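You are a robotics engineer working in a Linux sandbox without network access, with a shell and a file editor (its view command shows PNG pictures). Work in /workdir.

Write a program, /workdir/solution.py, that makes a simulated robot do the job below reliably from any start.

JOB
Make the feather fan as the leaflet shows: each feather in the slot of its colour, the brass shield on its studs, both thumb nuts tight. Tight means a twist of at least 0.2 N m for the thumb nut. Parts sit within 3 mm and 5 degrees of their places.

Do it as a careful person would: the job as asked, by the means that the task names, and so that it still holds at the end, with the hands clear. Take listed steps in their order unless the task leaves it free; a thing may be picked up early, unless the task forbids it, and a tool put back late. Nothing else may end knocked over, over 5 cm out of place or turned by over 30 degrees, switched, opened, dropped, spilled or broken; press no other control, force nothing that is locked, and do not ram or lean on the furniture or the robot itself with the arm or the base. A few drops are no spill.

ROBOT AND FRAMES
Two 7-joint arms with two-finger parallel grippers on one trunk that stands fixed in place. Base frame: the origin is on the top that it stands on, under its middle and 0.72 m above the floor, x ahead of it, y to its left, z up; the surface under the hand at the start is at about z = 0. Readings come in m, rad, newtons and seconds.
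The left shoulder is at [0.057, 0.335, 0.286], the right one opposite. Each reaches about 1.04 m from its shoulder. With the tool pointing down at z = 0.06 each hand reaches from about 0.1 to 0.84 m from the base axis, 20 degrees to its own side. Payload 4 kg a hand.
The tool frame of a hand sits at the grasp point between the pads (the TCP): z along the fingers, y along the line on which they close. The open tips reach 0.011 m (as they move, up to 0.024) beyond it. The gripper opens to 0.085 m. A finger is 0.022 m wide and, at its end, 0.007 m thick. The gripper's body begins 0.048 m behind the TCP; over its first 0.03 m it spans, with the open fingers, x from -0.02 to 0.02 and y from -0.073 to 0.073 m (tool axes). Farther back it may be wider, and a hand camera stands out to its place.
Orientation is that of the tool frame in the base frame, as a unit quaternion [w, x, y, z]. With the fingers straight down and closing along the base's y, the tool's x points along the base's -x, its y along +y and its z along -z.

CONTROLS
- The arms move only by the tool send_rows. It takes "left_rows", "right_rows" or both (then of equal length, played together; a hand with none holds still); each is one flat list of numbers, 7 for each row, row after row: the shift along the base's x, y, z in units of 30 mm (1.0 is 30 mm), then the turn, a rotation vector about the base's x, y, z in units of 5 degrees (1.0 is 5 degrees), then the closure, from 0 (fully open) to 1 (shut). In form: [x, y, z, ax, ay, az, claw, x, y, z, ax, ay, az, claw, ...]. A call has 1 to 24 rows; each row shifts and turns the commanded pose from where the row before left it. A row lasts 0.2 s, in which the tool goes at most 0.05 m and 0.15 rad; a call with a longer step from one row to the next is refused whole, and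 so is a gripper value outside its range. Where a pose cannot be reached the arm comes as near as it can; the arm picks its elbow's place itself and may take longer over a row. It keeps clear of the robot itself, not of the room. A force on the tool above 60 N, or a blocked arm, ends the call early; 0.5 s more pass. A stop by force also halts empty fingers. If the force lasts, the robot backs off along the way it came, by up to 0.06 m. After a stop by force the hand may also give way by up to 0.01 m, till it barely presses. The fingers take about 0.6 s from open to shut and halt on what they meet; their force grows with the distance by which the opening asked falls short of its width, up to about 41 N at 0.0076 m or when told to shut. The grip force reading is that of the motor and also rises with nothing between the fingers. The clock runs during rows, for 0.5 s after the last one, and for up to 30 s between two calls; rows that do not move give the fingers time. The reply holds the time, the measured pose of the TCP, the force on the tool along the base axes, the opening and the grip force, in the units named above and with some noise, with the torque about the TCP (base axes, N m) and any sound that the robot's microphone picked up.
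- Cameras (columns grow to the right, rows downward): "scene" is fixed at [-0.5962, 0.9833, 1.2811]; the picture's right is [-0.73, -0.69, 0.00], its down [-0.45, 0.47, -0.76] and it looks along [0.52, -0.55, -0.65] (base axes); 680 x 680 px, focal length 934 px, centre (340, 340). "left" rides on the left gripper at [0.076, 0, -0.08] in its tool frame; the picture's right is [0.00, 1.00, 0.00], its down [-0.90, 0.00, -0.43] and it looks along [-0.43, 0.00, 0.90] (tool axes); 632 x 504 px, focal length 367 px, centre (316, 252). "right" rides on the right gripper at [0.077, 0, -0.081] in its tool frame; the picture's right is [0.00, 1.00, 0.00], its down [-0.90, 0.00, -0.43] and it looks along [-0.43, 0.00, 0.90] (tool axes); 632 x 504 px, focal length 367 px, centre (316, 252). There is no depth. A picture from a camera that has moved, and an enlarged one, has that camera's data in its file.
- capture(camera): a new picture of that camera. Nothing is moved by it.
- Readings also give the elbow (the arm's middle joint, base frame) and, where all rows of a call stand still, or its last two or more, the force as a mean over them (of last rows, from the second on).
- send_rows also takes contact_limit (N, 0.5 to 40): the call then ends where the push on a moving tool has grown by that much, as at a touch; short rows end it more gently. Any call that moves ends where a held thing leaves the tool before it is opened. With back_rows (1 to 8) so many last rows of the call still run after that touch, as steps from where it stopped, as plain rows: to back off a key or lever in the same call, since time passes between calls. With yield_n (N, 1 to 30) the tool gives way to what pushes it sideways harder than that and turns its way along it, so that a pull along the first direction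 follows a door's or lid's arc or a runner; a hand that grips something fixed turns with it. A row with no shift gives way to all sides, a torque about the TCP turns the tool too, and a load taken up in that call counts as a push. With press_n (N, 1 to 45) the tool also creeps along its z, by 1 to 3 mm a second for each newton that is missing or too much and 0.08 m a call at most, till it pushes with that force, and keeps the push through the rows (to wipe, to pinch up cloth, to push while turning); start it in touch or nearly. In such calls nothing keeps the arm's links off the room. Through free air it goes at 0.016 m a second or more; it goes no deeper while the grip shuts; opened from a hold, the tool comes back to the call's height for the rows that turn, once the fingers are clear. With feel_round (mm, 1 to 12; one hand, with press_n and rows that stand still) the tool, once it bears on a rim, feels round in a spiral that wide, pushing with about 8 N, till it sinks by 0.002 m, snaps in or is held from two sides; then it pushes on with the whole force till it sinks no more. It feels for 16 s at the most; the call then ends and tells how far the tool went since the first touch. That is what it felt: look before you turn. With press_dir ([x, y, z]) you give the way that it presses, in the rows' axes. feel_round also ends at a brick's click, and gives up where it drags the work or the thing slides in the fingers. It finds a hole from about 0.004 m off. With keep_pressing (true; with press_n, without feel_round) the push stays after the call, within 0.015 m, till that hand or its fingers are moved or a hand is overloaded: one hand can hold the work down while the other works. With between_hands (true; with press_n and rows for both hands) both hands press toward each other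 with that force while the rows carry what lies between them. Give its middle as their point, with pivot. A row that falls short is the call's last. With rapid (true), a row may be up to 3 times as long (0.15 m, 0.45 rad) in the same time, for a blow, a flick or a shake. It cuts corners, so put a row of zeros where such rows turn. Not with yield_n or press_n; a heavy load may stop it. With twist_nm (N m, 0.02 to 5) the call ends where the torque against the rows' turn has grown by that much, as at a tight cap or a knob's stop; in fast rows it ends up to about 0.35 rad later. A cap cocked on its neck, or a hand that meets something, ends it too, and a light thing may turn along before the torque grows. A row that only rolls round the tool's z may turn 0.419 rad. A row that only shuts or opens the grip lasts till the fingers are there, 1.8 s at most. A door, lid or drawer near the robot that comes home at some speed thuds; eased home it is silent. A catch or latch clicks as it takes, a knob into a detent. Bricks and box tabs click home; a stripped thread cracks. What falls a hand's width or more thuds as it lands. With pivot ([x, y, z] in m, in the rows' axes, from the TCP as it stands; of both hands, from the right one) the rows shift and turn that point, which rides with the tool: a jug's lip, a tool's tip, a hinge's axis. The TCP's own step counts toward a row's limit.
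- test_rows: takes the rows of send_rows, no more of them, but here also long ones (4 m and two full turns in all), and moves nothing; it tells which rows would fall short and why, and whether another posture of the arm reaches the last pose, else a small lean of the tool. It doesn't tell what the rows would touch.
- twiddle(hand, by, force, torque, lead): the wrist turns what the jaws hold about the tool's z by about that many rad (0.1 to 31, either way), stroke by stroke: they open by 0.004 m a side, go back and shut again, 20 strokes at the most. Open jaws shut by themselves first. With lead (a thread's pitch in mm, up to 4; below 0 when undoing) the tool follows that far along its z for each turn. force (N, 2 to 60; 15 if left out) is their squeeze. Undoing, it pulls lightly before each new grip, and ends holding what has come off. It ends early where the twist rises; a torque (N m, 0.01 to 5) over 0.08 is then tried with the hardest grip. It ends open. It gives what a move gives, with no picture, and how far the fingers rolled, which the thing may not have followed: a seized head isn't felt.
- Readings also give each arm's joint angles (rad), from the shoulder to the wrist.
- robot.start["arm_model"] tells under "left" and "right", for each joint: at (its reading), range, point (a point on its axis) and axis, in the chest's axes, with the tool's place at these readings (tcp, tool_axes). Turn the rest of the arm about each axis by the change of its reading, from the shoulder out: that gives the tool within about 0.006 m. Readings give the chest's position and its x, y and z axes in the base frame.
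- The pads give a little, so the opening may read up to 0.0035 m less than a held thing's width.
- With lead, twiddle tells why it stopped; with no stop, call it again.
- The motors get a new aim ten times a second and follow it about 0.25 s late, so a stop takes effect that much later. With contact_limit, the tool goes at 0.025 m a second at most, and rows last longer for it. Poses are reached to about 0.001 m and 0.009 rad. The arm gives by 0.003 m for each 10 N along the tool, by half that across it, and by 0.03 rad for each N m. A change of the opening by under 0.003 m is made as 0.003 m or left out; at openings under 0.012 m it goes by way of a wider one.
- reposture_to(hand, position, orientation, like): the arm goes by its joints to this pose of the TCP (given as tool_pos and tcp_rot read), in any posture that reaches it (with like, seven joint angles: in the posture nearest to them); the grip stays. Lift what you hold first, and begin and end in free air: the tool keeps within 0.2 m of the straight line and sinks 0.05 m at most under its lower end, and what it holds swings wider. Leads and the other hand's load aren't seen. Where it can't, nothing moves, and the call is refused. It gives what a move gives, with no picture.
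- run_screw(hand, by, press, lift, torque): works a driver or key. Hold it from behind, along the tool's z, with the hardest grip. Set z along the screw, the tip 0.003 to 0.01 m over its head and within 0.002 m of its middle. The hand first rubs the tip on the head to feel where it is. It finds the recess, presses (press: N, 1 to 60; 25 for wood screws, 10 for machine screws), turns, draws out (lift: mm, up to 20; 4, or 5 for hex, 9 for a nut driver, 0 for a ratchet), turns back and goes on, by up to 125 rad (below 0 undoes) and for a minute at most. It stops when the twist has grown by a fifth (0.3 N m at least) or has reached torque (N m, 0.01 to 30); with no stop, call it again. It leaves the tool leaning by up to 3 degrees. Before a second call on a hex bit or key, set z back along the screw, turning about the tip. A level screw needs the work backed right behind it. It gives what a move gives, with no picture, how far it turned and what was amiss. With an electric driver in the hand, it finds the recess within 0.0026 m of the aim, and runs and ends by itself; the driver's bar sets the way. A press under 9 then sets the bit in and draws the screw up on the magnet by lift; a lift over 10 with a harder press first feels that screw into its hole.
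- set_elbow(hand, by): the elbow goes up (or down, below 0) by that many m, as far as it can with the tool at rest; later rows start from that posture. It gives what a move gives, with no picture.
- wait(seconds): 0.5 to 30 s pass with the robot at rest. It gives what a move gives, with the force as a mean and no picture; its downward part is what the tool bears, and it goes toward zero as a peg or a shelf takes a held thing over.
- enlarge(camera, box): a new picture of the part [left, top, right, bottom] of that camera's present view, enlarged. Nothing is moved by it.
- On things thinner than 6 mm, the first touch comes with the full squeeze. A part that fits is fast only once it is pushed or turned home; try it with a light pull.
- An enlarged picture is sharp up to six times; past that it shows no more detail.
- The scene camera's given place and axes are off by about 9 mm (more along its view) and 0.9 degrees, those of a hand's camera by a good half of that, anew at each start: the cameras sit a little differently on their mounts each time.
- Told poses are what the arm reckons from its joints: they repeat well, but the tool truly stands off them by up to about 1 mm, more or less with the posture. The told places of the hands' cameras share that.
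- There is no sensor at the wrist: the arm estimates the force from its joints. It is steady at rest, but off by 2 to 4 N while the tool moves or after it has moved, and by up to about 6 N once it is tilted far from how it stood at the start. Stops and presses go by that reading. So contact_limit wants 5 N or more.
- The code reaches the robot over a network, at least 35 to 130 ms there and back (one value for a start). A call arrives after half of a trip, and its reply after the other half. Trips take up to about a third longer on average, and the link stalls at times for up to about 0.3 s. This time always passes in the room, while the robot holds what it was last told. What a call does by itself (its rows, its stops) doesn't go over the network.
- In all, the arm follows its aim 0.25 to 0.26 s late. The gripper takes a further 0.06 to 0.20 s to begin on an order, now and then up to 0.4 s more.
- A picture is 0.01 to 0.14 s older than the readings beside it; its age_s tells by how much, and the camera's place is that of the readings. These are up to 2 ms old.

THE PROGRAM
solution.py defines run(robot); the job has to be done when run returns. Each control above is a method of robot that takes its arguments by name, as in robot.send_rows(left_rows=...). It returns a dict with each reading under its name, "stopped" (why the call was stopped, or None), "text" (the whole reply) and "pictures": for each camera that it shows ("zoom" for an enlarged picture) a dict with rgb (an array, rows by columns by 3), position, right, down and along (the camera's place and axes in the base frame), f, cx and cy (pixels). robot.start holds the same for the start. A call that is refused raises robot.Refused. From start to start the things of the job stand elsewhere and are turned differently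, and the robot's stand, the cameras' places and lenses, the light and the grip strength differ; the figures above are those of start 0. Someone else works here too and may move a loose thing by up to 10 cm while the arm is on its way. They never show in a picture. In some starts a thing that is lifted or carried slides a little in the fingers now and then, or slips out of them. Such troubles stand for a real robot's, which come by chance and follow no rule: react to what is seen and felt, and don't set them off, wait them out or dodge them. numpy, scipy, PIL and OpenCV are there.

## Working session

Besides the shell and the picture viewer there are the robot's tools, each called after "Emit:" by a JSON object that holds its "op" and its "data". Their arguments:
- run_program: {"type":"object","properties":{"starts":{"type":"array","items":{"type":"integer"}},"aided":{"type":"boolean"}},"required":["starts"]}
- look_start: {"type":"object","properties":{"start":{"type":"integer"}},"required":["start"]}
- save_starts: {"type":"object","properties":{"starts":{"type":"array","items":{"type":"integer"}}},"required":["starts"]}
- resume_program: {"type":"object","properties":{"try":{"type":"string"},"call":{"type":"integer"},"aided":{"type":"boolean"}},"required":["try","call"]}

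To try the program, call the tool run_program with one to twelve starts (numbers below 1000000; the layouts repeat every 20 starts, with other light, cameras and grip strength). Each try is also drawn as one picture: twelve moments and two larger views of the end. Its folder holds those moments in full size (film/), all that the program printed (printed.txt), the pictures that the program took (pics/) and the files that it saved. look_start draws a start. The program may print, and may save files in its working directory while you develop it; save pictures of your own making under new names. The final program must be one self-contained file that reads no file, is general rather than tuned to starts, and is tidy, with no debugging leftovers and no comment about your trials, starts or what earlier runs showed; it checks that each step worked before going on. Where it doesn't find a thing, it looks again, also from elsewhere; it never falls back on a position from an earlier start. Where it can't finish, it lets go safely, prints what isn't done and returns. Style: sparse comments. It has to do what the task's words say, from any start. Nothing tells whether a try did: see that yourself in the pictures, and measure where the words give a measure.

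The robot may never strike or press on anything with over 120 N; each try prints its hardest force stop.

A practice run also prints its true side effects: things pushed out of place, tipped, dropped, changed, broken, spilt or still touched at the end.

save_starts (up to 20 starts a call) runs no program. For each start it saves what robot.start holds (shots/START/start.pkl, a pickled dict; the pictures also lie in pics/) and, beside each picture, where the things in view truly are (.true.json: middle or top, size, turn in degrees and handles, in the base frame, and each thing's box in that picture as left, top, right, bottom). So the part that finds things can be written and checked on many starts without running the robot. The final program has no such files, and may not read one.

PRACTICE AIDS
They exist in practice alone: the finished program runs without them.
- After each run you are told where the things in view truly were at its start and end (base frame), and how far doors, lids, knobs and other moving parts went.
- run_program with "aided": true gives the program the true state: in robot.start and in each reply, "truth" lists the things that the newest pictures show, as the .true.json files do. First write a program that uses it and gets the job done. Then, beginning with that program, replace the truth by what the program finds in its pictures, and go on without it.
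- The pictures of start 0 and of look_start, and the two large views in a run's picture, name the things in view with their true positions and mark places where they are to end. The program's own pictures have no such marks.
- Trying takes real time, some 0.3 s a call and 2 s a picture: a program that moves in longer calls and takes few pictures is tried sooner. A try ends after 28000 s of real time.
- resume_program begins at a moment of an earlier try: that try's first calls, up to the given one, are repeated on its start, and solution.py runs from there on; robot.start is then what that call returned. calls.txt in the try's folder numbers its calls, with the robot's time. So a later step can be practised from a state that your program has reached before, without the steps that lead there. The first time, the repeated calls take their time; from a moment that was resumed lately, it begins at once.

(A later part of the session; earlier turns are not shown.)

```bash
cd /workdir/dev; cat k1.py
```

```text
"""Builds the feather fan: the long row, the short row, the shield, the two thumb nuts."""
from collections import Counter, namedtuple
from functools import cache
from heapq import heappop, heappush
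from itertools import count, islice, product

import cv2
import numpy as np
from scipy.ndimage import gaussian_filter1d
from scipy.optimize import least_squares
from scipy.sparse.csgraph import shortest_path
from scipy.spatial import ConvexHull
from scipy.spatial.distance import cdist
from scipy.spatial.transform import Rotation as Rot

HANDS = ('left', 'right')
OTHER = {'left': 'right', 'right': 'left'}
SIDE = {'left': 1, 'right': -1}
X, Y, Z = np.eye(3)
inv = np.linalg.inv
norm = np.linalg.norm


class Mishap(Exception):
    """A step did not work."""


# ---- geometry

def unit(v):
    return v / norm(v, axis=-1, keepdims=True)


def frame(R=np.eye(3), p=(0, 0, 0)):
    T = np.eye(4)
    T[:3, :3], T[:3, 3] = R, p
    return T


def shift(x=0., y=0., z=0.):
    return frame(p=(x, y, z))


def turn(axis, deg):
    return frame(Rot.from_rotvec(np.radians(deg) * axis).as_matrix())


def nudge(v):
    return frame(Rot.from_rotvec(v[3:6]).as_matrix(), v[:3])


def apply(T, points):
    return np.asarray(points) @ T[:3, :3].T + T[:3, 3]


def level(T, height):
    return shift(*T[:2, 3], height) @ turn(Z, np.degrees(np.arctan2(T[1, 0], T[0, 0])))


def pointing(heading, tilt):
    """Tool leaning by tilt from the vertical, its fingers toward heading, its camera underneath."""
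    return turn(Z, heading) @ turn(Y, 180 - tilt)


def balls(points, radius):
    points = np.reshape(points, (-1, 3))
    return np.c_[points, np.broadcast_to(radius, len(points))]


def rod(a, b, radius, n):
    return balls(np.linspace(a, b, n), radius)


def slab(xs, ys, top, radius):
    axes = [np.linspace(a + radius, b - radius, int((b - a) / radius / 1.4) + 1) for a, b in (xs, ys)]
    return balls(np.stack(np.meshgrid(*axes, top - radius), -1), radius)


def placed(T, shape):
    return np.c_[apply(T, shape[:, :3]), shape[:, 3]]


def ball_gap(centres, radii, shape):
    """Least distance, up to 5 cm, between each set of balls and a shape."""
    gaps, radii = [], np.reshape(radii, (-1, 1))
    for points in centres:
        low, high = (points - radii).min(0) - .05, (points + radii).max(0) + .05
        near = shape[((shape[:, :3] + shape[:, 3:] > low) & (shape[:, :3] - shape[:, 3:] < high)).all(1)]
        gaps.append((cdist(points, near[:, :3]) - near[:, 3] - radii).min(initial=.05))
    return np.array(gaps)


# ---- the robot's body

MAST = np.vstack([rod((0, 0, .03), (0, 0, .09), .055, 2), rod((-.07, 0, .1), (.09, 0, .1), .035, 6),
                  rod((0, 0, .09), (-.144, 0, .715), .028, 20), rod((-.144, 0, .715), (-.14, 0, .87), .035, 5),
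                  rod((-.14, 0, .87), (0, 0, .83), .07, 4)])
LINK_RADII = np.repeat([.05, .052, .048, .045], [6, 12, 10, 4])
HAND_BALLS = np.array([[0, 0, -.02, .07], [.02, 0, -.08, .09], [.02, 0, -.14, .09]])
CAMERA = frame(np.c_[Y, unit(np.array([-.9, 0, -.43])), unit(np.array([-.43, 0, .9]))], (.076, 0, -.08))


def fingertip(opening):
    return np.sqrt(.0575 ** 2 - (opening / 2 - .0055) ** 2) - .033


def hand_boxes(opening):
    h, tip = opening / 2, fingertip(opening)
    finger = [(.011, h, h + .0065, tip - .006, tip),
              (.011, h, h + .013, tip - .0375, tip - .006),
              (.0135, h, h + .022, tip - .046, tip - .0375),
              (.0195, max(0, h - .012), h + .032, tip - .064, tip - .046),
              (.0195, 0, max(.052, h + .031), tip - .078, tip - .064),
              (.0195, 0, max(.063, h + .028), -.095, tip - .078)]
    boxes = [(-x, x, *sorted((s * a, s * b)), c, d) for x, a, b, c, d in finger for s in (-1, 1)]
    boxes += [(-.0375, .0375, -.0425, .0425, -.15, -.075), (-.055, -.03, -.02, .02, -.125, -.083),
              (.03, .1, -.047, .047, -.125, -.078), (-.045, .085, -.05, .05, -.185, -.125)]
    return np.reshape(boxes, (-1, 3, 2))


def hand_gap(T, opening, shape, floor):
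    """Least distance between the hand, at each of the poses T, and a set of balls."""
    boxes = hand_boxes(opening)
    middle, half = boxes.mean(2), np.diff(boxes)[..., 0] / 2
    T = np.reshape(T, (-1, 4, 4))
    local = (shape[:, :3] - T[:, None, :3, 3]) @ T[:, :3, :3]
    i, j = np.nonzero((np.abs(local - [.02, 0, -.08]) - shape[:, 3:] < [.11, .105, .135]).all(2))
    d = np.abs(local[i, j, None] - middle) - half
    d = norm(np.maximum(d, 0), axis=2) + np.minimum(d.max(2), 0)
    gap = (T[:, 2, :3] @ middle.T - np.abs(T[:, 2, :3]) @ half.T).min(1) + T[:, 2, 3] - floor
    np.minimum.at(gap, i, d.min(1) - shape[j, 3])
    return np.minimum(gap, .03)


class Arm:
    """Kinematics of one arm, for many postures at once."""

    def __init__(self, start, hand):
        model, chest = start['arm_model'][hand], np.array(start['chest position'])
        self.at, self.axis = np.array(model['at']), unit(np.array(model['axis']))
        self.low, self.high = np.array(model['range']).T
        self.point = np.array(model['point']) + chest
        self.tool = frame(Rot.from_matrix(np.array(model['tool_axes']).T).as_matrix(), model['tcp'] + chest)
        self.cross = np.array([np.cross(np.eye(3), a) for a in self.axis])
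        self.seeds = np.random.default_rng(0).uniform(self.low, self.high, (96, 7)) * [1, .5, 1, 1, 1, .8, 1]

    def forward(self, q):
        d = (np.atleast_2d(q) - self.at)[..., None, None]
        turns = np.eye(3) + np.sin(d) * self.cross + (1 - np.cos(d)) * (self.cross @ self.cross)
        T = np.tile(np.eye(4), (len(d), 1, 1))
        points, axes = np.empty((2, len(d), 7, 3))
        R, t = T[:, :3, :3], T[:, :3, 3]
        for i in range(7):
            points[:, i], axes[:, i] = R @ self.point[i] + t, R @ self.axis[i]
            R = R @ turns[:, i]
            t = points[:, i] - R @ self.point[i]
        T[:, :3, :3], T[:, :3, 3] = R, t
        T = T @ self.tool
        return T, points, np.concatenate([np.cross(axes, T[:, None, :3, 3] - points), .3 * axes], 2)

    def inverse(self, goal, q, steps=20):
        q = np.array(np.atleast_2d(q), float)
        for _ in range(steps):
            T, _, J = self.forward(q)
            spin = Rot.from_matrix(goal[..., :3, :3] @ T[:, :3, :3].transpose(0, 2, 1)).as_rotvec()
            error = np.c_[goal[..., :3, 3] - T[:, :3, 3], .3 * spin]
            good = norm(error, axis=1) < 1e-4
            if good.all():
                break
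            dq = (J @ np.linalg.solve(J.transpose(0, 2, 1) @ J + 1e-4 * np.eye(6), error[..., None]))[..., 0]
            q += dq * np.minimum(1, .6 / (np.abs(dq).max(1, keepdims=True) + 1e-9))
        return q, good

    def ease(self, q):
        """1 where every joint is far enough from its stops for the arm to follow rows calmly."""
        slack = np.minimum(q - self.low, self.high - q)
        return (slack / [.4, .4, .4, .12, .4, .3, .4]).min(-1)

    def agility(self, q):
        return np.linalg.svd(self.forward(q)[2], compute_uv=False)[:, -1] / .06

    def links(self, q):
        T, points, _ = self.forward(q)
        shoulder, elbow, wrist = points[:, 1], points[:, 3], points[:, 5]
        flange = T[:, :3, 3] - .19 * T[:, :3, 2]
        spans = [(shoulder * [1, 1, 0], shoulder, 6), (shoulder, elbow, 12), (elbow, wrist, 10), (wrist, flange, 4)]
        return T, np.concatenate([np.linspace(a, b, n + 1, axis=1)[:, 1:] for a, b, n in spans], 1)


class Load:
    """What a hand holds, with its pose in the tool frame."""

    def __init__(self, part, pose, width):
        self.part, self.shape, self.pose, self.width, self.shelved = part, part.shape, pose, width, False


class Rig:
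    """Both arms, with what they hold."""

    def __init__(self, robot):
        self.robot, self.state = robot, robot.start
        self.arms = {h: Arm(robot.start, h) for h in HANDS}
        self.asked = {h: self.opening(h) for h in HANDS}
        self.load = dict.fromkeys(HANDS)
        self.aim, self.setbacks = None, []
        self.random = np.random.default_rng(0)

    def joints(self, hand):
        return np.array(self.state[hand + '_joint angles'])

    def pose(self, hand):
        w, x, y, z = self.state[hand + '_tcp_rot']
        return frame(Rot.from_quat([x, y, z, w]).as_matrix(), self.state[hand + '_tool_pos'])

    def opening(self, hand):
        return self.state[hand + '_opening']

    def body(self, hand, q):
        T, links = self.arms[hand].links(q)
        return np.vstack([balls(links[0], LINK_RADII), [[*links[0, 5], .065]], placed(T[0], HAND_BALLS)])

    def link_gap(self, links, world):
        links, radii = links[:, 8:], LINK_RADII[8:]
        room = np.minimum(links - [-.35, -.9, 0], [.9, .9, 1.4] - links).min(2) - radii
        return np.minimum(ball_gap(links, radii, world), room.min(1)) - .01

    def postures(self, hand, path, world):
        """Postures at the first pose of a path, and for each a grade: 1 if it follows the path with ease.
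        A path that has gone wrong more than once grades lower, so that another one gets its turn."""
        arm = self.arms[hand]
        spans = [norm(apply(T, [0, 0, -.31]) - arm.point[1]) for T in path]
        if min(spans) < .245 or max(spans) > .73:
            return np.zeros((0, 7)), np.zeros(0)
        q, good = arm.inverse(path[0], np.vstack([arm.seeds, self.joints(hand)]))
        q = (q + np.pi) % (2 * np.pi) - np.pi
        q = first = q[good & (arm.ease(q) > .1)]
        grade = np.ones(len(q))
        for T in path if len(q) else ():
            q, good = arm.inverse(T, q, 8)
            gap = self.link_gap(arm.links(q)[1], world)
            grade = np.min([grade, good, arm.ease(q), arm.agility(q), gap / .015], 0)
        failures = sum(h == hand and norm((T - path[0]) * [1, 1, 1, 8]) < .16 for h, T in self.setbacks)
        return first[grade > 0], grade[grade > 0] * .6 ** max(0, failures - 1)

    def route(self, hand, goal, world):
        """Postures that lead to the goal on straight lines of the joints."""
        arm, start, load = self.arms[hand], self.joints(hand), self.load[hand]
        near = np.vstack([world, self.body(hand, start)[:6]])

        def gaps(q):
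            T, links = arm.links(q)
            gap = np.minimum(hand_gap(T, self.opening(hand), near, BOARD), self.link_gap(links, world))
            if load:
                held = apply(load.pose, load.shape[:, :3]) @ T[:, :3, :3].transpose(0, 2, 1) + T[:, None, :3, 3]
                gap = np.min([gap, ball_gap(held, load.shape[:, 3], near), held[..., 2].min(1) - BOARD], 0)
            return gap, T[:, :3, 3]

        end_gaps, ends = gaps([start, goal])

        def free(q):
            gap, p = gaps(q)
            need = (end_gaps - .003 + .1 * norm(p[:, None] - ends, axis=2)).min(1)
            return gap > np.minimum(need, load.part.berth if load else .022), p

        def passable(a, b, stray):
            for n in (7, int(np.abs(b - a) @ [.7, .7, .5, .5, .35, .35, .1] / .02) + 3):
                ok, p = free(np.linspace(a, b, n))
                line = np.linspace(p[0], p[-1], n)
                if not ok.all() or norm(p - line, axis=1).max() > stray or p[:, 2].min() < line[:, 2].min() - .04:
                    return False
            return True

        if passable(start, goal, .05 if load else .15):
            return [goal]
        for spread, stray in ((.1, .04), (.25, .05), (.5, .08), (.9, .15)):
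            t = np.clip(self.random.uniform(-.1, 1.1, (200, 1)), 0, 1)
            via = start + t * (goal - start) + self.random.normal(0, spread, (200, 7)) * self.random.random((200, 1))
            T = arm.forward(via)[0]
            T[:, :3, 3] = ends[0] + t * (ends[1] - ends[0]) + self.random.normal(0, stray / 2, (200, 3))
            T[:, 2, 3] += self.random.uniform(0, .2, 200)
            via = arm.inverse(T, via, 5)[0]
            nodes = np.vstack([start, goal, via[(arm.ease(via) > .1) & (arm.agility(via) > .4) & free(via)[0]]])
            p = arm.forward(nodes)[0][:, :3, 3]
            cost = np.abs(nodes[:, None] - nodes).max(2) + 4 * norm(p[:, None] - p, axis=2) + .3
            tested = set()
            for _ in range(150):
                before = shortest_path(cost, indices=0, return_predecessors=True)[1]
                if before[1] < 0:
                    break
                way = [1]
                while way[0]:
                    way.insert(0, before[way[0]])
                for edge in zip(way, way[1:]):
                    if edge not in tested and not passable(*nodes[list(edge)], stray if load else .15):
                        cost[edge] = cost[edge[::-1]] = 0
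                        break
                    tested.add(edge)
                else:
                    return nodes[way[1:]]
        return None

    def travel(self, hand, path, world, then=None):
        """Brings the tool to the first pose of a path, in a posture that suits it and the path that comes next."""
        arm, world = self.arms[hand], np.vstack([world, self.body(OTHER[hand], self.joints(OTHER[hand]))])
        self.aim = hand, path[0]
        q, grade = self.postures(hand, path, world)
        if len(q):
            merit = 3 * grade + 2 * arm.forward(q)[1][:, 3, 2] - .1 * np.abs(q[:, [0, 2]]).sum(1)
            merit -= (.6 if self.load[hand] else .25) * np.abs(q - self.joints(hand)).max(1)
            later, grade = self.postures(hand, then, world) if then else ((), ())
            if len(later):
                merit += (3 * grade - .6 * np.abs(q[:, None] - later).max(2)).max(1)
            q = q[np.argsort(-merit)[:5]]
        for goal in q:
            route = self.route(hand, goal, world)
            if route is not None and all(self.reposture(hand, via) for via in route):
                return
        raise Mishap(f'the {hand} arm finds no way to {np.round(path[0][:3, 3], 2)}')

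    def reposture(self, hand, q, splits=2):
        T = self.arms[hand].forward(q)[0][0]
        x, y, z, w = Rot.from_matrix(T[:3, :3]).as_quat().tolist()
        try:
            self.take_in(self.robot.reposture_to(hand=hand, position=T[:3, 3].tolist(), orientation=[w, x, y, z],
                                                 like=q.tolist()))
        except self.robot.Refused:
            return splits > 0 and all(self.reposture(hand, via, splits - 1) for via in ((self.joints(hand) + q) / 2, q))
        return norm(self.pose(hand)[:3, 3] - T[:3, 3]) < .01

    def take_in(self, reply):
        self.state = reply
        for hand, load in self.load.items():
            if load and abs(self.opening(hand) - load.width) > .0018:
                load.width = self.opening(hand)
                raise Mishap(f'the {load.part.name} slipped in the {hand} hand')

    def send(self, hand, rows, **options):
        claw = np.clip(1 - self.asked[hand] / .085, 0, 1)
        for i in range(0, len(rows), 24):
            flat = [float(v) for row in rows[i:i + 24] for v in (*row, claw)]
            self.take_in(self.robot.send_rows(**{hand + '_rows': flat}, **options))
            if self.state['stopped']:
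                return False
        return True

    def glide(self, hand, *poses, step=.015, opening=None, **options):
        """Sets the opening, then goes on straight lines through the poses; False if the move was stopped."""
        rows, here = [], self.pose(hand)
        if opening is not None:
            self.asked[hand], rows = opening, [np.zeros(6)]
        for T in poses:
            move, spin = T[:3, 3] - here[:3, 3], Rot.from_matrix(T[:3, :3] @ here[:3, :3].T).as_rotvec()
            n = int(max(norm(move) / step, norm(spin) / .145)) + 1
            rows += [np.r_[move / .03, spin / np.radians(5)] / n] * n
            here = T
        return self.send(hand, rows, **options)

    def open(self, hand, opening):
        self.load[hand] = None
        if self.asked[hand] != opening:
            self.glide(hand, opening=opening)

    def seize(self, hand, part, pose, grasp):
        if norm((pose @ grasp - self.pose(hand))[:3, 3]) > .005:
            raise Mishap(f'the {hand} hand does not get to the {part.name}')
        self.glide(hand, opening=0)
        if abs(self.opening(hand) - part.width) > .002:
            raise Mishap(f'the {hand} hand missed the {part.name}')
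        self.load[hand] = Load(part, inv(self.pose(hand)) @ pose, self.opening(hand))

    def move(self, hand, by, step=.008, **options):
        return self.glide(hand, shift(*by) @ self.pose(hand), step=step, **options)
```

```bash
cd /workdir/dev; cat w1.py j0.py
```

```text
# ---- the parts, in metres; a feather's frame lies where its tang enters a slot, z along the quill

BOARD, RACK, MARBLE = .009, .0315, .031
ARCH_AXIS, ARCH_RADIUS, TANG = .007, .074, .0205
ROWS = ((.0492, {-40: 'red', -24: 'green', -8: 'brown', 8: 'brown', 24: 'green', 40: 'red'}),
        (.0192, {-32: 'yellow', -16: 'blue', 0: 'white', 16: 'blue', 32: 'yellow'}))
LENGTH = dict(red=.1545, green=.1545, brown=.1545, yellow=.1095, blue=.1095, white=.1095)
STUDS, STUD_TOP = np.array([[-.038, -.068, MARBLE], [-.038, .068, MARBLE]]), .047
SHIELD_SEAT, NUT_HEIGHT, NUT_SEAT, PITCH = shift(-.032, 0, MARBLE), .013, .0465, .001


def on_arch(x, angle, radius=ARCH_RADIUS):
    return shift(x, 0, ARCH_AXIS) @ turn(X, -angle) @ shift(z=radius)


def feather_shape(colour):
    length = LENGTH[colour]
    parts = [rod((0, 0, .008), (0, 0, .023), .006, 4), rod((0, 0, .003 - TANG), (0, 0, 0), .003, 4)]
    for z in np.arange(.03, length, .006):
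        half = min(.017, .006 + .031 * (z - .028) / (length - .028), .008 + .6 * (length - z)) - .0015
        parts.append(rod((0, -half, z), (0, half, z), .0015, 5))
    return np.vstack(parts)


RACK_SHAPE = slab((-.012, .012), (-.032, .032), 0, .006)
FOOT_SHAPE = np.vstack([slab((-.065, .065), (-.12, .12), MARBLE, .008)]
                       + [placed(on_arch(0, a), rod((.014, 0, -.006), (.054, 0, -.006), .006, 6)) for a in range(-70, 71, 7)]
                       + [rod(s, s + .013 * Z, .003, 4) for s in STUDS])
SHIELD_SHAPE = np.vstack([slab((-.02, .032), (-.082, .082), .003, .0045), rod((0, 0, .005), (0, 0, .012), .009, 2)]
                         + [placed(turn(X, a), rod((.0305, 0, .02), (.0305, 0, .045), .003, 5)) for a in range(-90, 91, 12)])
NUT_SHAPE = balls([[.0065 * np.cos(a), .0065 * np.sin(a), -.0065] for a in np.arange(6) * np.pi / 3], .0065)


def feather_grasp(heading, tilt, reach=.011):
    """The tool in a feather's frame: the pads hold the collar and pass under the vane."""
    return shift(z=.025) @ pointing(heading, tilt) @ shift(.011, 0, reach - .025)


def low_grasp(heading, tilt):
    """For a lying feather: the fingertips reach only just past its axis."""
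    return feather_grasp(heading, tilt, .005 / np.sin(np.radians(tilt)))


def shield_grasp(heading, tilt):
    return shift(z=.006) @ pointing(heading, tilt) @ shift(z=-.0235)


def nut_grasp(heading, tilt, depth=.009):
    return shift(z=-depth) @ pointing(heading, tilt) @ shift(z=-.023)


GRASP_OPENING, RELEASE_OPENING = .02, .0155
PADS = shift(-.008, 0, .019)
GRASPS = [(heading, tilt) for headings, tilts in (((-15, 15, 165, 195), (30, 25, 35, 22)),
                                                  ((-105, -75, 75, 105), (35, 30, 42)),
                                                  ((-45, 45, 135, 225), (35, 40, 45)))
          for tilt in tilts for heading in headings]
BRASS_GRASPS = [(side * heading, tilt) for tilt in (8, 0, 16, 28)
                for heading in (15, 30, 45, 60, 0, *range(75, 181, 15)) for side in (-1, 1)]


def feather_path(seat, grasp):
    """Tool poses: standing off, over the slot, in the slot, and drawn back from the collar."""
    return [seat @ shift(z=.035) @ grasp @ shift(z=-.055), seat @ shift(z=TANG + .005) @ grasp, seat @ grasp,
            seat @ grasp @ shift(z=-.028)]


def approach(tool):
    return [shift(z=.06) @ tool @ shift(z=-.04), tool @ shift(z=-.025), tool]


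def laid_down(grasp):
    """How a feather is laid on the table from this grasp: nearly level, its vane as flat as the hand allows."""
    heading = np.degrees(np.arctan2(grasp[1, 2], grasp[0, 2]))
    roll = np.clip((heading + 90) % 180 - 90, -45, 45) - heading
    return shift(-.06, 0, .004) @ turn(Y, 75) @ shift(z=TANG) @ turn(Z, roll)


class Socket:
    """A slot of the arch (with its colour and angle) or a hole in a rack."""

    def __init__(self, pose, colour=None, angle=0, holds=None):
        self.pose, self.colour, self.angle, self.holds = pose, colour, angle, holds

    def feather_pose(self):
        sag = 3.4 * np.sign(self.angle)
        return self.pose @ shift(z=-.01) @ turn(X, -sag) @ shift(z=.01)


# ---- the order of the moves

class Planner:
    """Finds which feather goes where next, with which hand and grasp. The feathers keep the way they face;
    one that no hand can carry straight to its slot rests in an empty rack hole and is taken anew."""

    def __init__(self, rig, fixed, feathers, parked):
        self.rig, self.parked, self.world = rig, parked, np.vstack([fixed] + feathers)
        self.fixed = np.vstack([fixed] + [rig.body(h, parked[h])[:6] for h in HANDS])
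        self.gap, self.reach = cache(self.gap), cache(self.reach)

    def gap(self, socket, grasp, opening, other, colour):
        off, over, home, back = feather_path(socket.pose, feather_grasp(*grasp))
        if other is None:
            world = self.fixed
        elif other is socket:
            shape = FEATHERS[colour].shape
            return hand_gap(home, .0116, placed(socket.pose, shape[shape[:, 2] > .04]), BOARD)[0] + .001
        elif norm(other.pose[:3, 3] - socket.pose[:3, 3]) > .25:
            return 1
        else:
            world = placed(other.feather_pose(), FEATHERS[colour].shape)
        return min(hand_gap([home, back, off], opening, world, BOARD).min(),
                   hand_gap([over, (over + home) / 2], .012, world, BOARD).min())

    def reach(self, socket, grasp, hand):
        world = np.vstack([self.world, self.rig.body(OTHER[hand], self.parked[OTHER[hand]])])
        return self.rig.postures(hand, feather_path(socket.pose, feather_grasp(*grasp)), world)[1].max(initial=0)

    def best_grasp(self, source, target, filled):
        others = [(None, None)] + [(s, c) for s, c in filled.items() if s is not source]
        best = np.inf, None
        for rank, grasp in enumerate(GRASPS):
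            if rank * .01 > best[0]:
                break
            gap = self.gap(source, grasp, 0, source, filled[source])
            for socket, opening in ((source, GRASP_OPENING), (target, RELEASE_OPENING)):
                for other, colour in others:
                    if gap > -.002:
                        gap = min(gap, self.gap(socket, grasp, opening, other, colour))
            for hand in HANDS:
                grade = min(1, (gap + .002) / .004)
                for socket in (source, target):
                    if grade > 0:
                        grade = min(grade, self.reach(socket, grasp, hand))
                if grade > 0:
                    best = min(best, (rank * .01 + 8 * (1 - grade) ** 2, (hand, grasp)))
        return best

    def spare(self, holes, row, colour):
        """The empty slot of that colour which can best be filled after the rest of its row."""
        stay = {hole: hole.holds for hole in holes if hole.holds and all(hole.holds != s.colour for s in row)}

        def cost(slot):
            filled = {s: s.colour for s in row if s is not slot} | stay
            return min(self.best_grasp(hole, slot, filled | {hole: colour})[0] for hole in holes if hole not in stay)

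        return min((s for s in row if s.colour == colour and not s.holds), key=cost, default=None)

    def plan(self, holes, row, slots):
        order = count()
        heap, seen = [(0, 0, 0, {s: s.holds for s in holes + slots if s.holds}, [], ())], set()
        while heap:
            guess, _, cost, filled, moves, legs = heappop(heap)
            if len(legs) > 1:
                source, target = legs[:2]
                extra, way = self.best_grasp(source, target, filled)
                if way:
                    filled = {target if s is source else s: colour for s, colour in filled.items()}
                    heappush(heap, (guess + extra, -next(order), cost + extra, filled, moves + [legs[:2] + way], legs[1:]))
            elif frozenset(filled.items()) not in seen:
                seen.add(frozenset(filled.items()))
                empty = [s for s in row if s not in filled]
                if not empty:
                    return moves
                for source, slot in product(holes, empty):
                    if filled.get(source) == slot.colour:
                        for legs in [(source, slot)] + [(source, rest, slot) for rest in holes if rest not in filled]:
                            paid = cost + len(legs) - 1
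                            heappush(heap, (paid + 1.1 * len(empty), -next(order), paid, filled, moves, legs))
        raise Mishap('no way to bring the remaining feathers to their slots')
```

```bash
cd /workdir/dev; cat j1.py
```

```text
# ---- the job

WORKPLACE = np.array([[.1, -.55], [.55, .55]])
OVERVIEWS = [(np.array([.33, y, 0]), .15) for y in (-.27, .27)]
PARKING = {hand: shift(.34, .52 * SIDE[hand], .34) @ pointing(-90 * SIDE[hand], 25) for hand in HANDS}
TRIAL_OFFSETS = .001 * np.array([(0, 0), (1.8, 0), (-1.8, 0), (3.6, 0), (-3.6, 0), (0, 2), (0, -2)])


class Job:
    def __init__(self, robot):
        self.rig = Rig(robot)
        self.cameras = Cameras(self.rig)
        self.rows = [[Socket(on_arch(x, angle), colour, angle) for angle, colour in row.items()] for x, row in ROWS]
        self.slots, self.holes = sum(self.rows, []), []
        self.foot, self.surveyed = np.eye(4), False
        self.loose, self.fitted, self.tried = {SHIELD.name: [], NUT.name: []}, [], []
        self.hand = self.bound_for = self.started = self.last_place = None
        self.parked = {}
        for hand in HANDS:
            q, grade = self.rig.postures(hand, [PARKING[hand]], self.fixed())
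            elbow = self.rig.arms[hand].forward(q)[1][:, 3, 2]
            self.parked[hand] = q[np.argmax(3 * grade + 2 * elbow - .1 * np.abs(q[:, [0, 2]]).sum(1))]

    # -- room to move

    def far(self):
        return max(s.pose[0, 3] for s in self.holes + self.slots) + .15 if self.surveyed else WORKPLACE[1, 0]

    def fixed(self):
        """All but the feathers. A ramp stands for whatever lies beyond the parts, a slab for what is not yet seen."""
        far = self.far()
        ramp = [rod((far + .17 * t, -.6, .265 * t), (far + .17 * t, .6, .265 * t), .025, 36) for t in np.linspace(0, 1, 10)]
        if not self.surveyed:
            return np.vstack([MAST, slab((.2, far), WORKPLACE[:, 1], .19, .04)] + ramp)
        parts = [(self.foot, FOOT_SHAPE)] + [(hole.pose, RACK_SHAPE) for hole in self.holes]
        parts += [(T, part.shape) for part in (SHIELD, NUT) for T in self.loose[part.name]]
        parts += [(self.foot @ T, part.shape) for part, T in self.fitted]
        return np.vstack([MAST] + ramp + [placed(T, shape) for T, shape in parts])

    def standing(self):
        return [s for s in self.holes + self.slots if s.holds]

    def world(self):
        return np.vstack([self.fixed()] + [placed(s.feather_pose(), FEATHERS[s.holds].shape) for s in self.standing()])

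    def grade(self, hand, path, opening, world, floor=BOARD):
        """1 if the hand can follow the path with room to spare, 0 if not at all."""
        bodies = {h: self.rig.body(h, self.parked[h]) for h in HANDS}
        near = np.vstack([world] + [body[:6] for body in bodies.values()])
        room = (hand_gap(path, opening, near, floor).min() + .002) / .004
        if room <= 0:
            return 0
        return min(room, self.rig.postures(hand, path, np.vstack([world, bodies[OTHER[hand]]]))[1].max(initial=0))

    def planner(self, row):
        feathers = [placed(s.feather_pose(), FEATHERS[s.holds or s.colour].shape) for s in self.standing() + row]
        return Planner(self.rig, self.fixed(), feathers, self.parked)

    def park(self, hand):
        if norm(self.rig.pose(hand) - PARKING[hand]) > .05:
            self.rig.travel(hand, [PARKING[hand]], self.world())

    def go(self, hand, path, opening=None, then=None):
        self.park(OTHER[hand])
        self.hand = hand
        if opening is not None:
            self.rig.open(hand, opening)
        self.rig.travel(hand, path, self.world(), then)

    # -- looking

    def look(self, hand, at, size):
        picture = self.cameras.take(hand, at, size)
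        for socket in self.standing():
            picture.hide([COLLAR[socket.holds], VANE[socket.holds]], socket.feather_pose())
        return picture

    def views(self, hand, places, size):
        for target, *view in places:
            try:
                self.go(hand, [viewpoint(target, *view)])
            except Mishap:
                continue
            self.rig.open(hand, .085)
            yield self.look(hand, target, size)

    def look_over(self, centre, reach):
        """Pictures of the table round a point, from above and aslant."""
        places = [(centre + side * reach * Y, 0, -22, .36) for side in (-1, 1)]
        places += [(centre, heading, 0, .38) for heading in (0, -60, 60, -120, 120)]
        return list(islice(self.views(HANDS[int(centre[1] < 0)], places, 1), 3))

    def searches(self):
        """Pictures from ever other places, beginning where the last part was handled."""
        first = [] if self.last_place is None else [(np.r_[np.clip(self.last_place[:2], *WORKPLACE), 0], .08)]
        for centre, reach in first + OVERVIEWS:
            pictures = self.look_over(centre, reach)
            if pictures:
                yield pictures, np.minimum(around(centre, .2 + reach), (self.far(), np.inf))

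    def sight_dots(self, picture, area):
        fits = [align([picture], DOTS, T, (1.5, 1.5, 4, 1, 1, 1), T @ shift(*DOT_CENTRES.mean(0)))
                for score, T in find_foot([picture], area) if score > .4]
        return fits[0] if fits else (None, 0)

    def move_foot(self, pose):
        for slot in self.slots:
            slot.pose = pose @ inv(self.foot) @ slot.pose
        self.foot = pose

    def follow_foot(self):
        centre = self.foot[:3, 3]
        places = [(centre, *view, .36) for view in ((0, 0), (0, -22), (-45, 0), (45, 0))]
        for picture in self.views(HANDS[int(centre[1] > 0)], places, .45):
            pose, seen = self.sight_dots(picture, around(centre, .2))
            if seen > .35:
                if norm(apply(pose, DOT_CENTRES) - apply(self.foot, DOT_CENTRES), axis=1).max() > .004:
                    change = level(pose, 0) @ inv(self.foot)
                    self.move_foot(level(pose, 0))
                    self.follow_board(change)
                return

    def follow_board(self, change):
        """Sees whether the board, with its racks and loose parts, has moved along with the foot."""
        pictures = [picture for overview in OVERVIEWS for picture in self.look_over(*overview)]
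        probes = [(np.vstack([apply(hole.pose, points) for hole in self.holes]), *rest) for points, *rest in RACK_PROBES]
        change = search(pictures, probes, np.array([np.eye(4), change]), (1, 1, 0, 0, 0, .2), 1)[0][1]
        for hole in self.holes:
            hole.pose = change @ hole.pose
        self.loose = {name: [change @ T for T in poses] for name, poses in self.loose.items()}

    def survey(self):
        self.holes, self.loose = [], {SHIELD.name: [], NUT.name: []}
        pictures = [picture for centre, reach in OVERVIEWS for picture in self.look_over(centre, reach)]
        foot, seen = best_of(self.sight_dots(picture, WORKPLACE) for picture in pictures)
        if seen < .3:
            raise Mishap('the foot is not in sight')
        self.move_foot(level(foot, 0))
        for hand in HANDS:
            top, sightings = apply(self.foot, DOT_CENTRES.mean(0)), []
            places = [(top, *view, .27) for view in ((0, -22), (0, 12), (-50, 0), (50, 0), (-90, 0), (90, 0))]
            for picture in self.views(hand, places, .22):
                pose, seen = self.sight_dots(picture, around(top, .08))
                if seen > .3:
                    sightings.append((picture, picture.project(apply(pose, DOT_CENTRES))))
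                if len(sightings) == 4:
                    break
            self.move_foot(self.cameras.calibrate(hand, sightings, self.foot))
        for picture in pictures:
            picture.pose = picture.told @ self.cameras.mount[picture.hand]
        for colour, n in Counter(slot.colour for slot in self.slots).items():
            found = [T for score, T in find_standing(pictures, WORKPLACE, colour)[:n] if score > .65]
            self.holes += [Socket(T, holds=colour) for T in found]
            for picture, T in product(pictures, found):
                picture.hide([VANE[colour]], T)
        if len(self.holes) < len(self.slots) / 2:
            raise Mishap('the racks are not in sight')
        places = np.array([hole.pose[:3, 3] for hole in self.holes])
        steps = places[np.argsort(norm(places[:, None] - places, axis=2))[:, 1]] - places
        across = np.median(steps * np.sign(steps @ self.foot[:3, 1])[:, None], 0)
        for hole in self.holes:
            hole.pose = hole.pose @ turn(Z, np.degrees(np.arctan2(-across[0], across[1])))
        for part in (SHIELD, NUT):
            self.seek(part, pictures, WORKPLACE)
        self.surveyed = True

    def refit(self, picture, look, spread):
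        """Corrects where the hand's load sits between the fingers."""
        load, tool = self.rig.load[picture.hand], self.rig.pose(picture.hand)
        load.pose = inv(tool) @ align([picture], look, tool @ load.pose, spread, tool @ PADS)[0]

    def held(self, hand):
        return self.rig.pose(hand) @ self.rig.load[hand].pose

    # -- feathers

    def missing(self):
        return list((Counter(s.colour for s in self.slots) - Counter(s.holds for s in self.standing())).elements())

    def fill(self, row):
        """A fallen feather that cannot be got at waits until the others have left the racks."""
        for _ in range(5):
            if not any(self.recover(colour) for colour in set(self.missing())):
                break
        planner, open_row = self.planner(row), list(row)
        for colour in self.missing():
            spare = planner.spare(self.holes, open_row, colour)
            open_row = [slot for slot in open_row if slot is not spare]
        for source, target, hand, grasp in planner.plan(self.holes, open_row, self.slots):
            self.transfer(source, target, hand, feather_grasp(*grasp))
        if not all(slot.holds for slot in row):
            raise Mishap(f'a {self.missing()[0]} feather lies out of reach')

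    def transfer(self, source, target, hand, grasp):
        colour, (off, over, home, back) = source.holds, feather_path(source.pose, grasp)
        self.go(hand, [off, back, home, over], GRASP_OPENING, feather_path(target.pose, grasp))
        source.holds, self.bound_for = None, target
        if source.colour:
            pose = self.sight_seated(hand, colour, source.feather_pose())
        else:
            pose = self.sight_racked(hand, colour, source.pose)
            source.pose = level(pose, RACK)
        self.draw(hand, colour, pose, grasp)
        self.deliver(hand, colour, target, grasp)

    def sight_racked(self, hand, colour, pose):
        picture = self.look(hand, apply(pose, .015 * Z), .09)
        pose, seen = align([picture], [COLLAR[colour]], pose, (3, 3, .5, 0, 0, 0))
        if seen < .1 or seen + share([picture], apply(pose, COLLAR_AXIS), colour) / 2 < .3:
            raise Mishap(f'the {colour} feather is not in its rack')
        return pose

    def sight_seated(self, hand, colour, pose):
        picture, look = self.look(hand, apply(pose, .015 * Z), .09), 2 * [COLLAR[colour]] + [VANE[colour]]
        pose, seen = align([picture], look, pose, (.6, .6, 4, 3, 1.5, 0), pose @ shift(z=-.005))
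        if seen < .17:
            raise Mishap(f'the {colour} feather does not stand where it was put')
        return pose

    def draw(self, hand, colour, pose, grasp):
        rig, (off, _, home, back) = self.rig, feather_path(pose, grasp)
        rig.open(hand, GRASP_OPENING)
        rig.glide(hand, back, home, step=.01)
        rig.seize(hand, FEATHERS[colour], pose, grasp)
        try:
            rig.glide(hand, pose @ shift(z=.035) @ grasp, step=.008)
        except Mishap:
            rig.load[hand] = None
            rig.glide(hand, home, step=.003, contact_limit=6)
            raise
        rig.glide(hand, off, step=.012)

    def deliver(self, hand, colour, socket, grasp):
        rig = self.rig
        self.go(hand, feather_path(socket.pose, grasp))
        for _ in range(3):
            try:
                seat = self.insert(hand, colour, socket)
            except Mishap:
                rig.move(hand, .05 * socket.pose[:3, 2])
                raise
            rest = Socket(seat, angle=socket.angle).feather_pose()
            self.release(hand, rest, feather_path(seat, grasp)[0])
            pose = self.sight_seated(hand, colour, rest)
            if (inv(seat) @ pose)[2, 3] < (.001 if socket.colour else .002):
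                socket.holds = colour
                return
            self.draw(hand, colour, pose, grasp)
        raise Mishap(f'the {colour} feather does not stay down')

    def release(self, hand, rest, off):
        """Opens as far as the neighbours allow. The feather sags to its rest; a pad that it leant on would drag it up."""
        tool, world = self.rig.pose(hand), self.world()
        sag = np.clip(apply(rest - self.held(hand), .019 * Z) @ tool[:3, 1], -.002, .002)
        way_out = lambda aside: [tool @ shift(y=aside), tool @ shift(y=aside, z=-.028)]

        def room(opening, aside):
            own = opening / 2 - .006 - max(abs(aside - .4 * sag), abs(aside - 1.2 * sag))
            return min(own, hand_gap(way_out(aside), opening, world, BOARD).min() + .002)

        opening, aside = max(product(np.linspace(RELEASE_OPENING, GRASP_OPENING, 4), np.linspace(-.002, .002, 9)),
                             key=lambda way: room(*way))
        self.rig.open(hand, opening)
        self.rig.glide(hand, *way_out(aside), off, step=.008)

    def insert(self, hand, colour, socket):
        rig, load, seat = self.rig, self.rig.load[hand], socket.pose
        height = lambda: (inv(seat) @ self.held(hand))[2, 3]
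        gripped, first_miss = self.sight_tang(hand, colour, load.pose), 0
        x, y, _ = seat[:3, :3].T @ rig.pose(hand)[:3, 2]
        ahead = unit(np.array([x, y, 0]))
        for far, aside in TRIAL_OFFSETS:
            offset = far * np.sign(first_miss) * ahead + aside * np.cross(Z, ahead)
            tool = lambda u: seat @ shift(*offset + u * Z) @ inv(load.pose)
            rig.glide(hand, tool(TANG + .006), step=.012)
            self.sight_tang(hand, colour, gripped)
            if socket.colour and hand_gap(feather_path(seat, inv(load.pose))[1:], .012, self.world(), BOARD).min() < -.0035:
                raise Mishap(f'the {colour} feather has turned too far in the fingers')
            seat = self.sight_socket(hand, colour, socket)
            rig.glide(hand, tool(TANG + .003))
            entered = rig.glide(hand, tool(TANG - .007), step=.0012, contact_limit=10)
            if entered:
                rig.glide(hand, tool(-.003), step=.003, contact_limit=9)
                if height() > .002:
                    self.rock(hand, seat)
                    rig.move(hand, -(height() + .003) * seat[:3, 2], step=.003, contact_limit=15)
                if height() < .003:
                    return seat
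            # A tip that touches early lies farther along the camera's line of sight than it seemed.
            first_miss = first_miss or TANG - .001 - height()
            rig.move(hand, (TANG + .005 - height()) * seat[:3, 2])
            if entered:
                gripped = self.sight_tang(hand, colour, gripped, (-.001, -.006))
< truncated lines 296-415 >
...random())
        self.go(hand, approach(pose @ grasp), GRASP_OPENING)
        picture = self.look(hand, apply(pose, .02 * Z), .12)
        pose, _ = align([picture], FEATHERS[colour].look, pose, (1.5, 1.5, 1.5, 1, 1, 2), pose @ shift(z=.03))
        off, near, home = approach(pose @ grasp)
        rig.glide(hand, near, step=.01)
        if not rig.glide(hand, home, step=.002, contact_limit=5):
            rig.move(hand, .001 * Z)
        rig.seize(hand, FEATHERS[colour], pose @ inv(flip), flip @ grasp)
        rig.move(hand, .07 * Z)
        if socket:
            self.deliver(hand, colour, socket, flip @ grasp)
        else:
            rig.load[hand].shelved = True
            self.let_go()
        return True

    def drag(self, pose, world, floor):
        """Slides a feather's collar into the open under the shut fingertips, if they can get at it."""
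        rig, collar, ways = self.rig, apply(pose, COLLAR_AXIS), []
        room = lambda move: ball_gap([collar + move], .006, world)[0]
        moves = [move for move in ring(.02, n=12) if room(move) > room(0) + .005 and room(move / 2) > room(0)]
        for move, heading, tilt, hand in product(moves, range(0, 360, 45), (0, 20), HANDS):
            on = shift(*collar[1] + move / 4 + .006 * Z) @ pointing(heading, tilt) @ shift(z=-fingertip(0))
            path = [shift(z=.06) @ on, on, shift(*move) @ on]
            if (grade := self.grade(hand, path, 0, world, floor)) > .3:
                ways.append((room(move) + .02 * grade, hand, path))
        if ways:
            _, hand, (above, on, beside) = max(ways, key=lambda way: way[0])
            self.go(hand, [above, on, beside], 0)
            rig.glide(hand, shift(z=.006) @ on)
            rig.move(hand, -.009 * Z, step=.0015, contact_limit=5)
            rig.move(hand, -.003 * Z)
            rig.move(hand, (beside - on)[:3, 3], step=.003)
            rig.move(hand, .05 * Z)
            self.last_place = beside[:3, 3]
        return bool(ways)

    # -- shield and nuts

    def seek(self, part, pictures, area):
        for pose in part.find(pictures, area):
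            known = [(other, T) for other in (SHIELD, NUT) for T in self.loose[other.name]]
            known += [(other, self.foot @ T) for other, T in self.fitted if other is part]
            gaps = [ball_gap(pose[None, None, :3, 3], 0, placed(T, other.shape))[0] for other, T in known]
            if min(gaps, default=1) > .008 and sum(other is part for other, _ in known) < part.number:
                self.loose[part.name].append(pose)

    def fetch(self, part, grasps, placing):
        """Picks up a loose part with the first hand and grasp that also suit the path placing(grasp)."""
        rig, known = self.rig, self.loose[part.name]
        for pictures, area in () if known else self.searches():
            self.seek(part, pictures, area)
            if known:
                break
        if not known:
            raise Mishap(f'a {part.name} is not to be found')
        pose, world = known[0], self.world()
        inward = .06 * (self.foot[:2, 3] - pose[:2, 3]) / max(norm(self.foot[:2, 3] - pose[:2, 3]), .2)
        descent = lambda T: [shift(*inward, .09) @ T, shift(z=.03) @ T, T, shift(*inward, .045) @ T]
        floor, opening = min(BOARD, (pose @ inv(part.rest))[2, 3] + .002), part.width + .012
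        best = 0, 0, None, None
        for grasp, hand in product(grasps, HANDS):
            if best[0] < 1 and (grade := self.grade(hand, descent(pose @ grasp), opening, world, floor)):
                both = min(grade, self.grade(hand, placing(grasp), opening, world))
                best = max(best, (round(both, 1), grade, hand, grasp), key=lambda way: way[:2])
        both, grade, hand, grasp = best
        if not grade:
            known.pop(0)
            raise Mishap(f'the {part.name} lies out of reach')
        self.go(hand, descent(pose @ grasp), .06, placing(grasp))
        known.pop(0)
        for leg, spread in ((1, (3, 3, 1, .5, .5, 2)), (2, (1.5, 1.5, .7, .5, .5, 1))):
            picture = self.look(hand, pose[:3, 3], .08 + 2 * np.abs(part.shape[:, 1]).max())
            pose, seen = align([picture], part.look, pose, spread)
            if seen < .3:
                raise Mishap(f'the {part.name} is not where it was')
            rig.open(hand, (.06, opening)[leg - 1])
            rig.glide(hand, descent(pose @ grasp)[leg], step=.005, contact_limit=10)
        rig.seize(hand, part, pose, grasp)
        rig.glide(hand, *descent(pose @ grasp)[1::2], step=.01)
        if not both:
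            raise Mishap(f'the {part.name} has to be laid down and taken anew')
        return hand, grasp

    def sight_studs(self, picture, part, studs):
        picture.hide(part.look, self.held(picture.hand))
        foot, seen = align([picture], studs, self.foot, (1.2, 1.2, .3, 0, 0, .3))
        return foot if seen > .2 else self.foot

    def feel_round(self, hand):
        self.rig.send(hand, [np.zeros(6)] * 2, press_n=8, feel_round=4, press_dir=[0, 0, -1])

    def fit_shield(self):
        rig, seat = self.rig, self.foot @ SHIELD_SEAT
        placing = lambda grasp: [shift(z=z) @ seat @ grasp for z in (.06, .02, 0)]
        hand, grasp = self.fetch(SHIELD, [shield_grasp(*way) for way in BRASS_GRASPS], placing)
        aside = (inv(seat) @ self.held(hand))[1, 3]
        for y in (.2, .1):
            via = seat @ shift(-.006, y * np.sign(aside), .027) @ grasp
            if abs(aside) > y + .03 and self.grade(hand, [via], SHIELD.width, self.world()) > .5:
                self.go(hand, [via], then=placing(grasp))
        self.go(hand, placing(grasp))
        load = rig.load[hand]
        for x, y in TRIAL_OFFSETS[[0, 0, 1, 2, 5, 6]] / 2:
            tool = lambda z: seat @ shift(x, y, z) @ inv(load.pose)
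            picture = self.look(hand, self.held(hand)[:3, 3], 1)
            for spread in ((2, .7, 2, 2, 5, 5), (1, .5, 1, 1, 2, 1)):
                self.refit(picture, SHIELD_LOOK, spread)
            seat = self.sight_studs(picture, SHIELD, STUD_LOOK) @ SHIELD_SEAT
            rig.glide(hand, tool(.022), step=.01)
            self.refit(self.look(hand, self.held(hand)[:3, 3], 1), SHIELD_LOOK, (1, .5, 1, 1, 2, 1))
            rig.glide(hand, tool(.02))
            if not rig.glide(hand, tool(.011), step=.001, contact_limit=6):
                self.feel_round(hand)
            if self.held(hand)[2, 3] < STUD_TOP - .003:
                rig.move(hand, (MARBLE - .002 - self.held(hand)[2, 3]) * Z, step=.002, contact_limit=7)
            if self.held(hand)[2, 3] < MARBLE + .004:
                break
            rig.move(hand, (MARBLE + .06 - self.held(hand)[2, 3]) * Z)
        else:
            raise Mishap('the shield does not go onto its studs')
        rig.open(hand, .034)
        rig.move(hand, .05 * Z)
        pose, seen = align([self.look(hand, seat[:3, 3], 1)], SHIELD_LOOK, seat, (1, 1, 2.5, 1.5, 1.5, .7))
        if seen < .25 or np.abs(apply(pose, SHIELD_SHAPE[:, :3]) - apply(seat, SHIELD_SHAPE[:, :3])).mean(0).max() > .0045:
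            raise Mishap('the shield does not lie flat on the foot')
        self.fitted.append((SHIELD, inv(self.foot) @ seat))

    def stroke(self, axis):
        """Tool poses: standing off a stud, then the start, the middle and the end of one turning stroke."""
        poses = [level(axis, NUT_SEAT + .001) @ nut_grasp(heading, 8, .0075) for heading in (40, 0, -40)]
        return [shift(-.01, 0, .045) @ poses[0]] + poses

    def sight_nut(self, hand, axis):
        """How far the nut on this stud still stands above the shield."""
        picture = self.look(hand, level(axis, NUT_SEAT)[:3, 3], .07)
        fits = [align([picture], NUT_LOOK, level(axis, NUT_SEAT + gap), (.5, .5, 2, 0, 0, 0)) for gap in (0, .003, .006)]
        pose, seen = best_of(fits)
        if seen < .2:
            raise Mishap('the thumb nut is not on its stud')
        return pose[2, 3] - NUT_SEAT

    def start_nut(self, n):
        rig, axis = self.rig, self.foot @ shift(*STUDS[n])
        hand, _ = self.fetch(NUT, [nut_grasp(*way) for way in BRASS_GRASPS], lambda grasp: self.stroke(axis))
        load = rig.load[hand]
        self.go(hand, self.stroke(axis))
        for x, y in TRIAL_OFFSETS[[0, 0, 1, 2, 5, 6]]:
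            picture = self.look(hand, self.held(hand)[:3, 3] - .015 * Z, .1)
            self.refit(picture, NUT_LOOK, (2, .5, 2, .5, 4, 0))
            axis = self.sight_studs(picture, NUT, STUD_LOOK[n:n + 1]) @ shift(*STUDS[n])
            above = frame(self.held(hand)[:3, :3], axis[:3, 3] + (x, y, 0))
            rig.glide(hand, level(above, STUD_TOP + NUT_HEIGHT + .003) @ inv(load.pose), step=.01)
            if not rig.glide(hand, level(above, STUD_TOP + NUT_HEIGHT - .006) @ inv(load.pose), step=.001, contact_limit=6):
                self.feel_round(hand)
            if self.held(hand)[2, 3] < STUD_TOP + NUT_HEIGHT - .004:
                break
            rig.glide(hand, self.stroke(axis)[0], step=.008)
        else:
            raise Mishap('the thumb nut does not go onto its stud')
        axis = frame(self.foot[:3, :3], self.held(hand)[:3, 3])
        rig.open(hand, .034)
        rig.glide(hand, shift(z=.015) @ rig.pose(hand), self.stroke(axis)[0], step=.01)
        gap = self.sight_nut(hand, axis)
        if gap > .0105:
            raise Mishap('the thumb nut stays on top of its stud')
        self.fitted.append((NUT, inv(self.foot) @ level(axis, NUT_SEAT + .006)))
        self.started = hand, gap

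    def tighten(self):
        """Turns the nut that was put on last until it has come down and stops the twist, stroke after stroke."""
        rig, (hand, first), axis = self.rig, self.started, self.foot @ self.fitted[-1][1]
        off, *stroke = path = self.stroke(axis)
        strokes = stops = 0
        for _ in range(8):
            self.go(hand, path, .034)
            down = self.sight_nut(hand, axis) < max(.003, first - .003)
            if stops > 2 and (down or strokes > 22) or down and strokes > 39:
                return
            rig.glide(hand, shift(z=.015) @ stroke[0], stroke[0], step=.01)
            for _ in range(8):
                strokes += 1
                stopped = not rig.glide(hand, *stroke[1:], opening=0, twist_nm=.45)
                rig.glide(hand, stroke[0], opening=.034)
                stops += stopped
                if stopped and stops > 2:
                    break
            rig.glide(hand, shift(z=.015) @ stroke[0], off, step=.01)
        raise Mishap('the thumb nut does not come down tight')

    # -- when a step goes wrong

    def let_go(self):
        """Sets down what the working hand holds, and draws the hand back."""
        rig, hand = self.rig, self.hand
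        if hand is None:
            return
        load = rig.load[hand]
        if load and load.part.colour and abs(load.width - load.part.width) < .0013 and not load.shelved:
            self.shelve(hand, load)
        if rig.load[hand] and load.width > .001:
            self.set_down(hand, load)
        self.last_place = rig.pose(hand)[:3, 3]
        if not rig.asked[hand]:
            rig.open(hand, max(rig.opening(hand) + .006, RELEASE_OPENING))
        if self.last_place[2] < .2:
            back = rig.pose(hand) @ shift(z=-.03)
            rig.glide(hand, back, shift(z=.03) @ back, step=.006, contact_limit=10)
        self.hand = None

    def shelve(self, hand, load):
        load.shelved, grasp, world = True, inv(load.pose), self.world()
        for hole in sorted(self.holes, key=lambda hole: norm((hole.pose - self.held(hand))[:3, 3])):
            if not hole.holds and self.grade(hand, feather_path(hole.pose, grasp), RELEASE_OPENING, world) > .1:
                return self.deliver(hand, load.part.colour, hole, grasp)

    def set_down(self, hand, load):
        """Lays the load on a free spot of the board, where it can be taken up well."""
        rig, part, world = self.rig, load.part, self.world()
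        if abs(load.width - part.width) > .002 and load.shape is part.shape:
            load.shape = part.shape + [0, 0, 0, .012]
            if part.colour:
                # A feather that slides off its collar is caught by the quill, its vane flat between the pads.
                load.pose = inv(shift(z=.025) @ feather_grasp(90, np.degrees(np.arccos(-load.pose[2, 2]))))
            rig.move(hand, .06 * Z, contact_limit=8)
        rest = laid_down(inv(load.pose)) if part.colour else part.rest
        tool = rest @ inv(load.pose)
        tool[2, 3] += max(0, .002 - hand_gap(tool, load.width + .006, world[:0], 0)[0])
        places = np.array([shift(*self.foot[:2, 3] + (x, y), BOARD) @ turn(Z, yaw) for x, y, yaw in
                           product(np.arange(-.06, .1, .02), np.arange(-.36, .37, .02), range(0, 360, 30))])
        lying = apply(rest, part.shape[::5, :3]) @ places[:, :3, :3].transpose(0, 2, 1) + places[:, None, :3, 3]
        room = ball_gap(lying * [1, 1, 0] + .02 * Z, 0, world) + .006 * rig.random.random(len(places))
        handy = lambda place: any(all(self.grade(h, approach(place @ T), part.width + .006, world) > .6
                                      for T in part.retakes) for h in HANDS)
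        for choosy in (True, False):
            for place in places[np.argsort(-room)[:min(400, (room > .02).sum())]]:
                path = [shift(z=.08) @ place @ tool, place @ tool]
                if self.grade(hand, path, load.width + .006, world) > .6 and (not choosy or handy(place)):
                    self.go(hand, path)
                    rig.glide(hand, path[1], step=.004, contact_limit=6)
                    return
        raise Mishap(f'there is no room to set the {part.name} down')

    def persist(self, step, *arguments):
        for attempt in range(10):
            try:
                if attempt:
                    self.let_go()
                    if self.surveyed:
                        self.follow_foot()
                step(*arguments)
                return True
            except (Mishap, self.rig.robot.Refused) as mishap:
                print(mishap)
                self.rig.setbacks += [self.rig.aim] * bool(self.rig.aim)
        return False

    def withdraw(self):
        self.let_go()
        for hand in HANDS:
            self.park(hand)


def run(robot):
    job = Job(robot)
    steps = [('finding the parts', job.survey),
             ('the long feathers', job.fill, job.rows[0]),
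             ('the short feathers', job.fill, job.rows[1]),
             ('the shield', job.fit_shield),
             ('putting on the first thumb nut', job.start_nut, 0),
             ('tightening the first thumb nut', job.tighten),
             ('putting on the second thumb nut', job.start_nut, 1),
             ('tightening the second thumb nut', job.tighten)]
    while steps and job.persist(*steps[0][1:]):
        steps.pop(0)
    job.persist(job.withdraw)
    print('Not done: ' + ', '.join(step[0] for step in steps) if steps else 'The fan is finished.')
```

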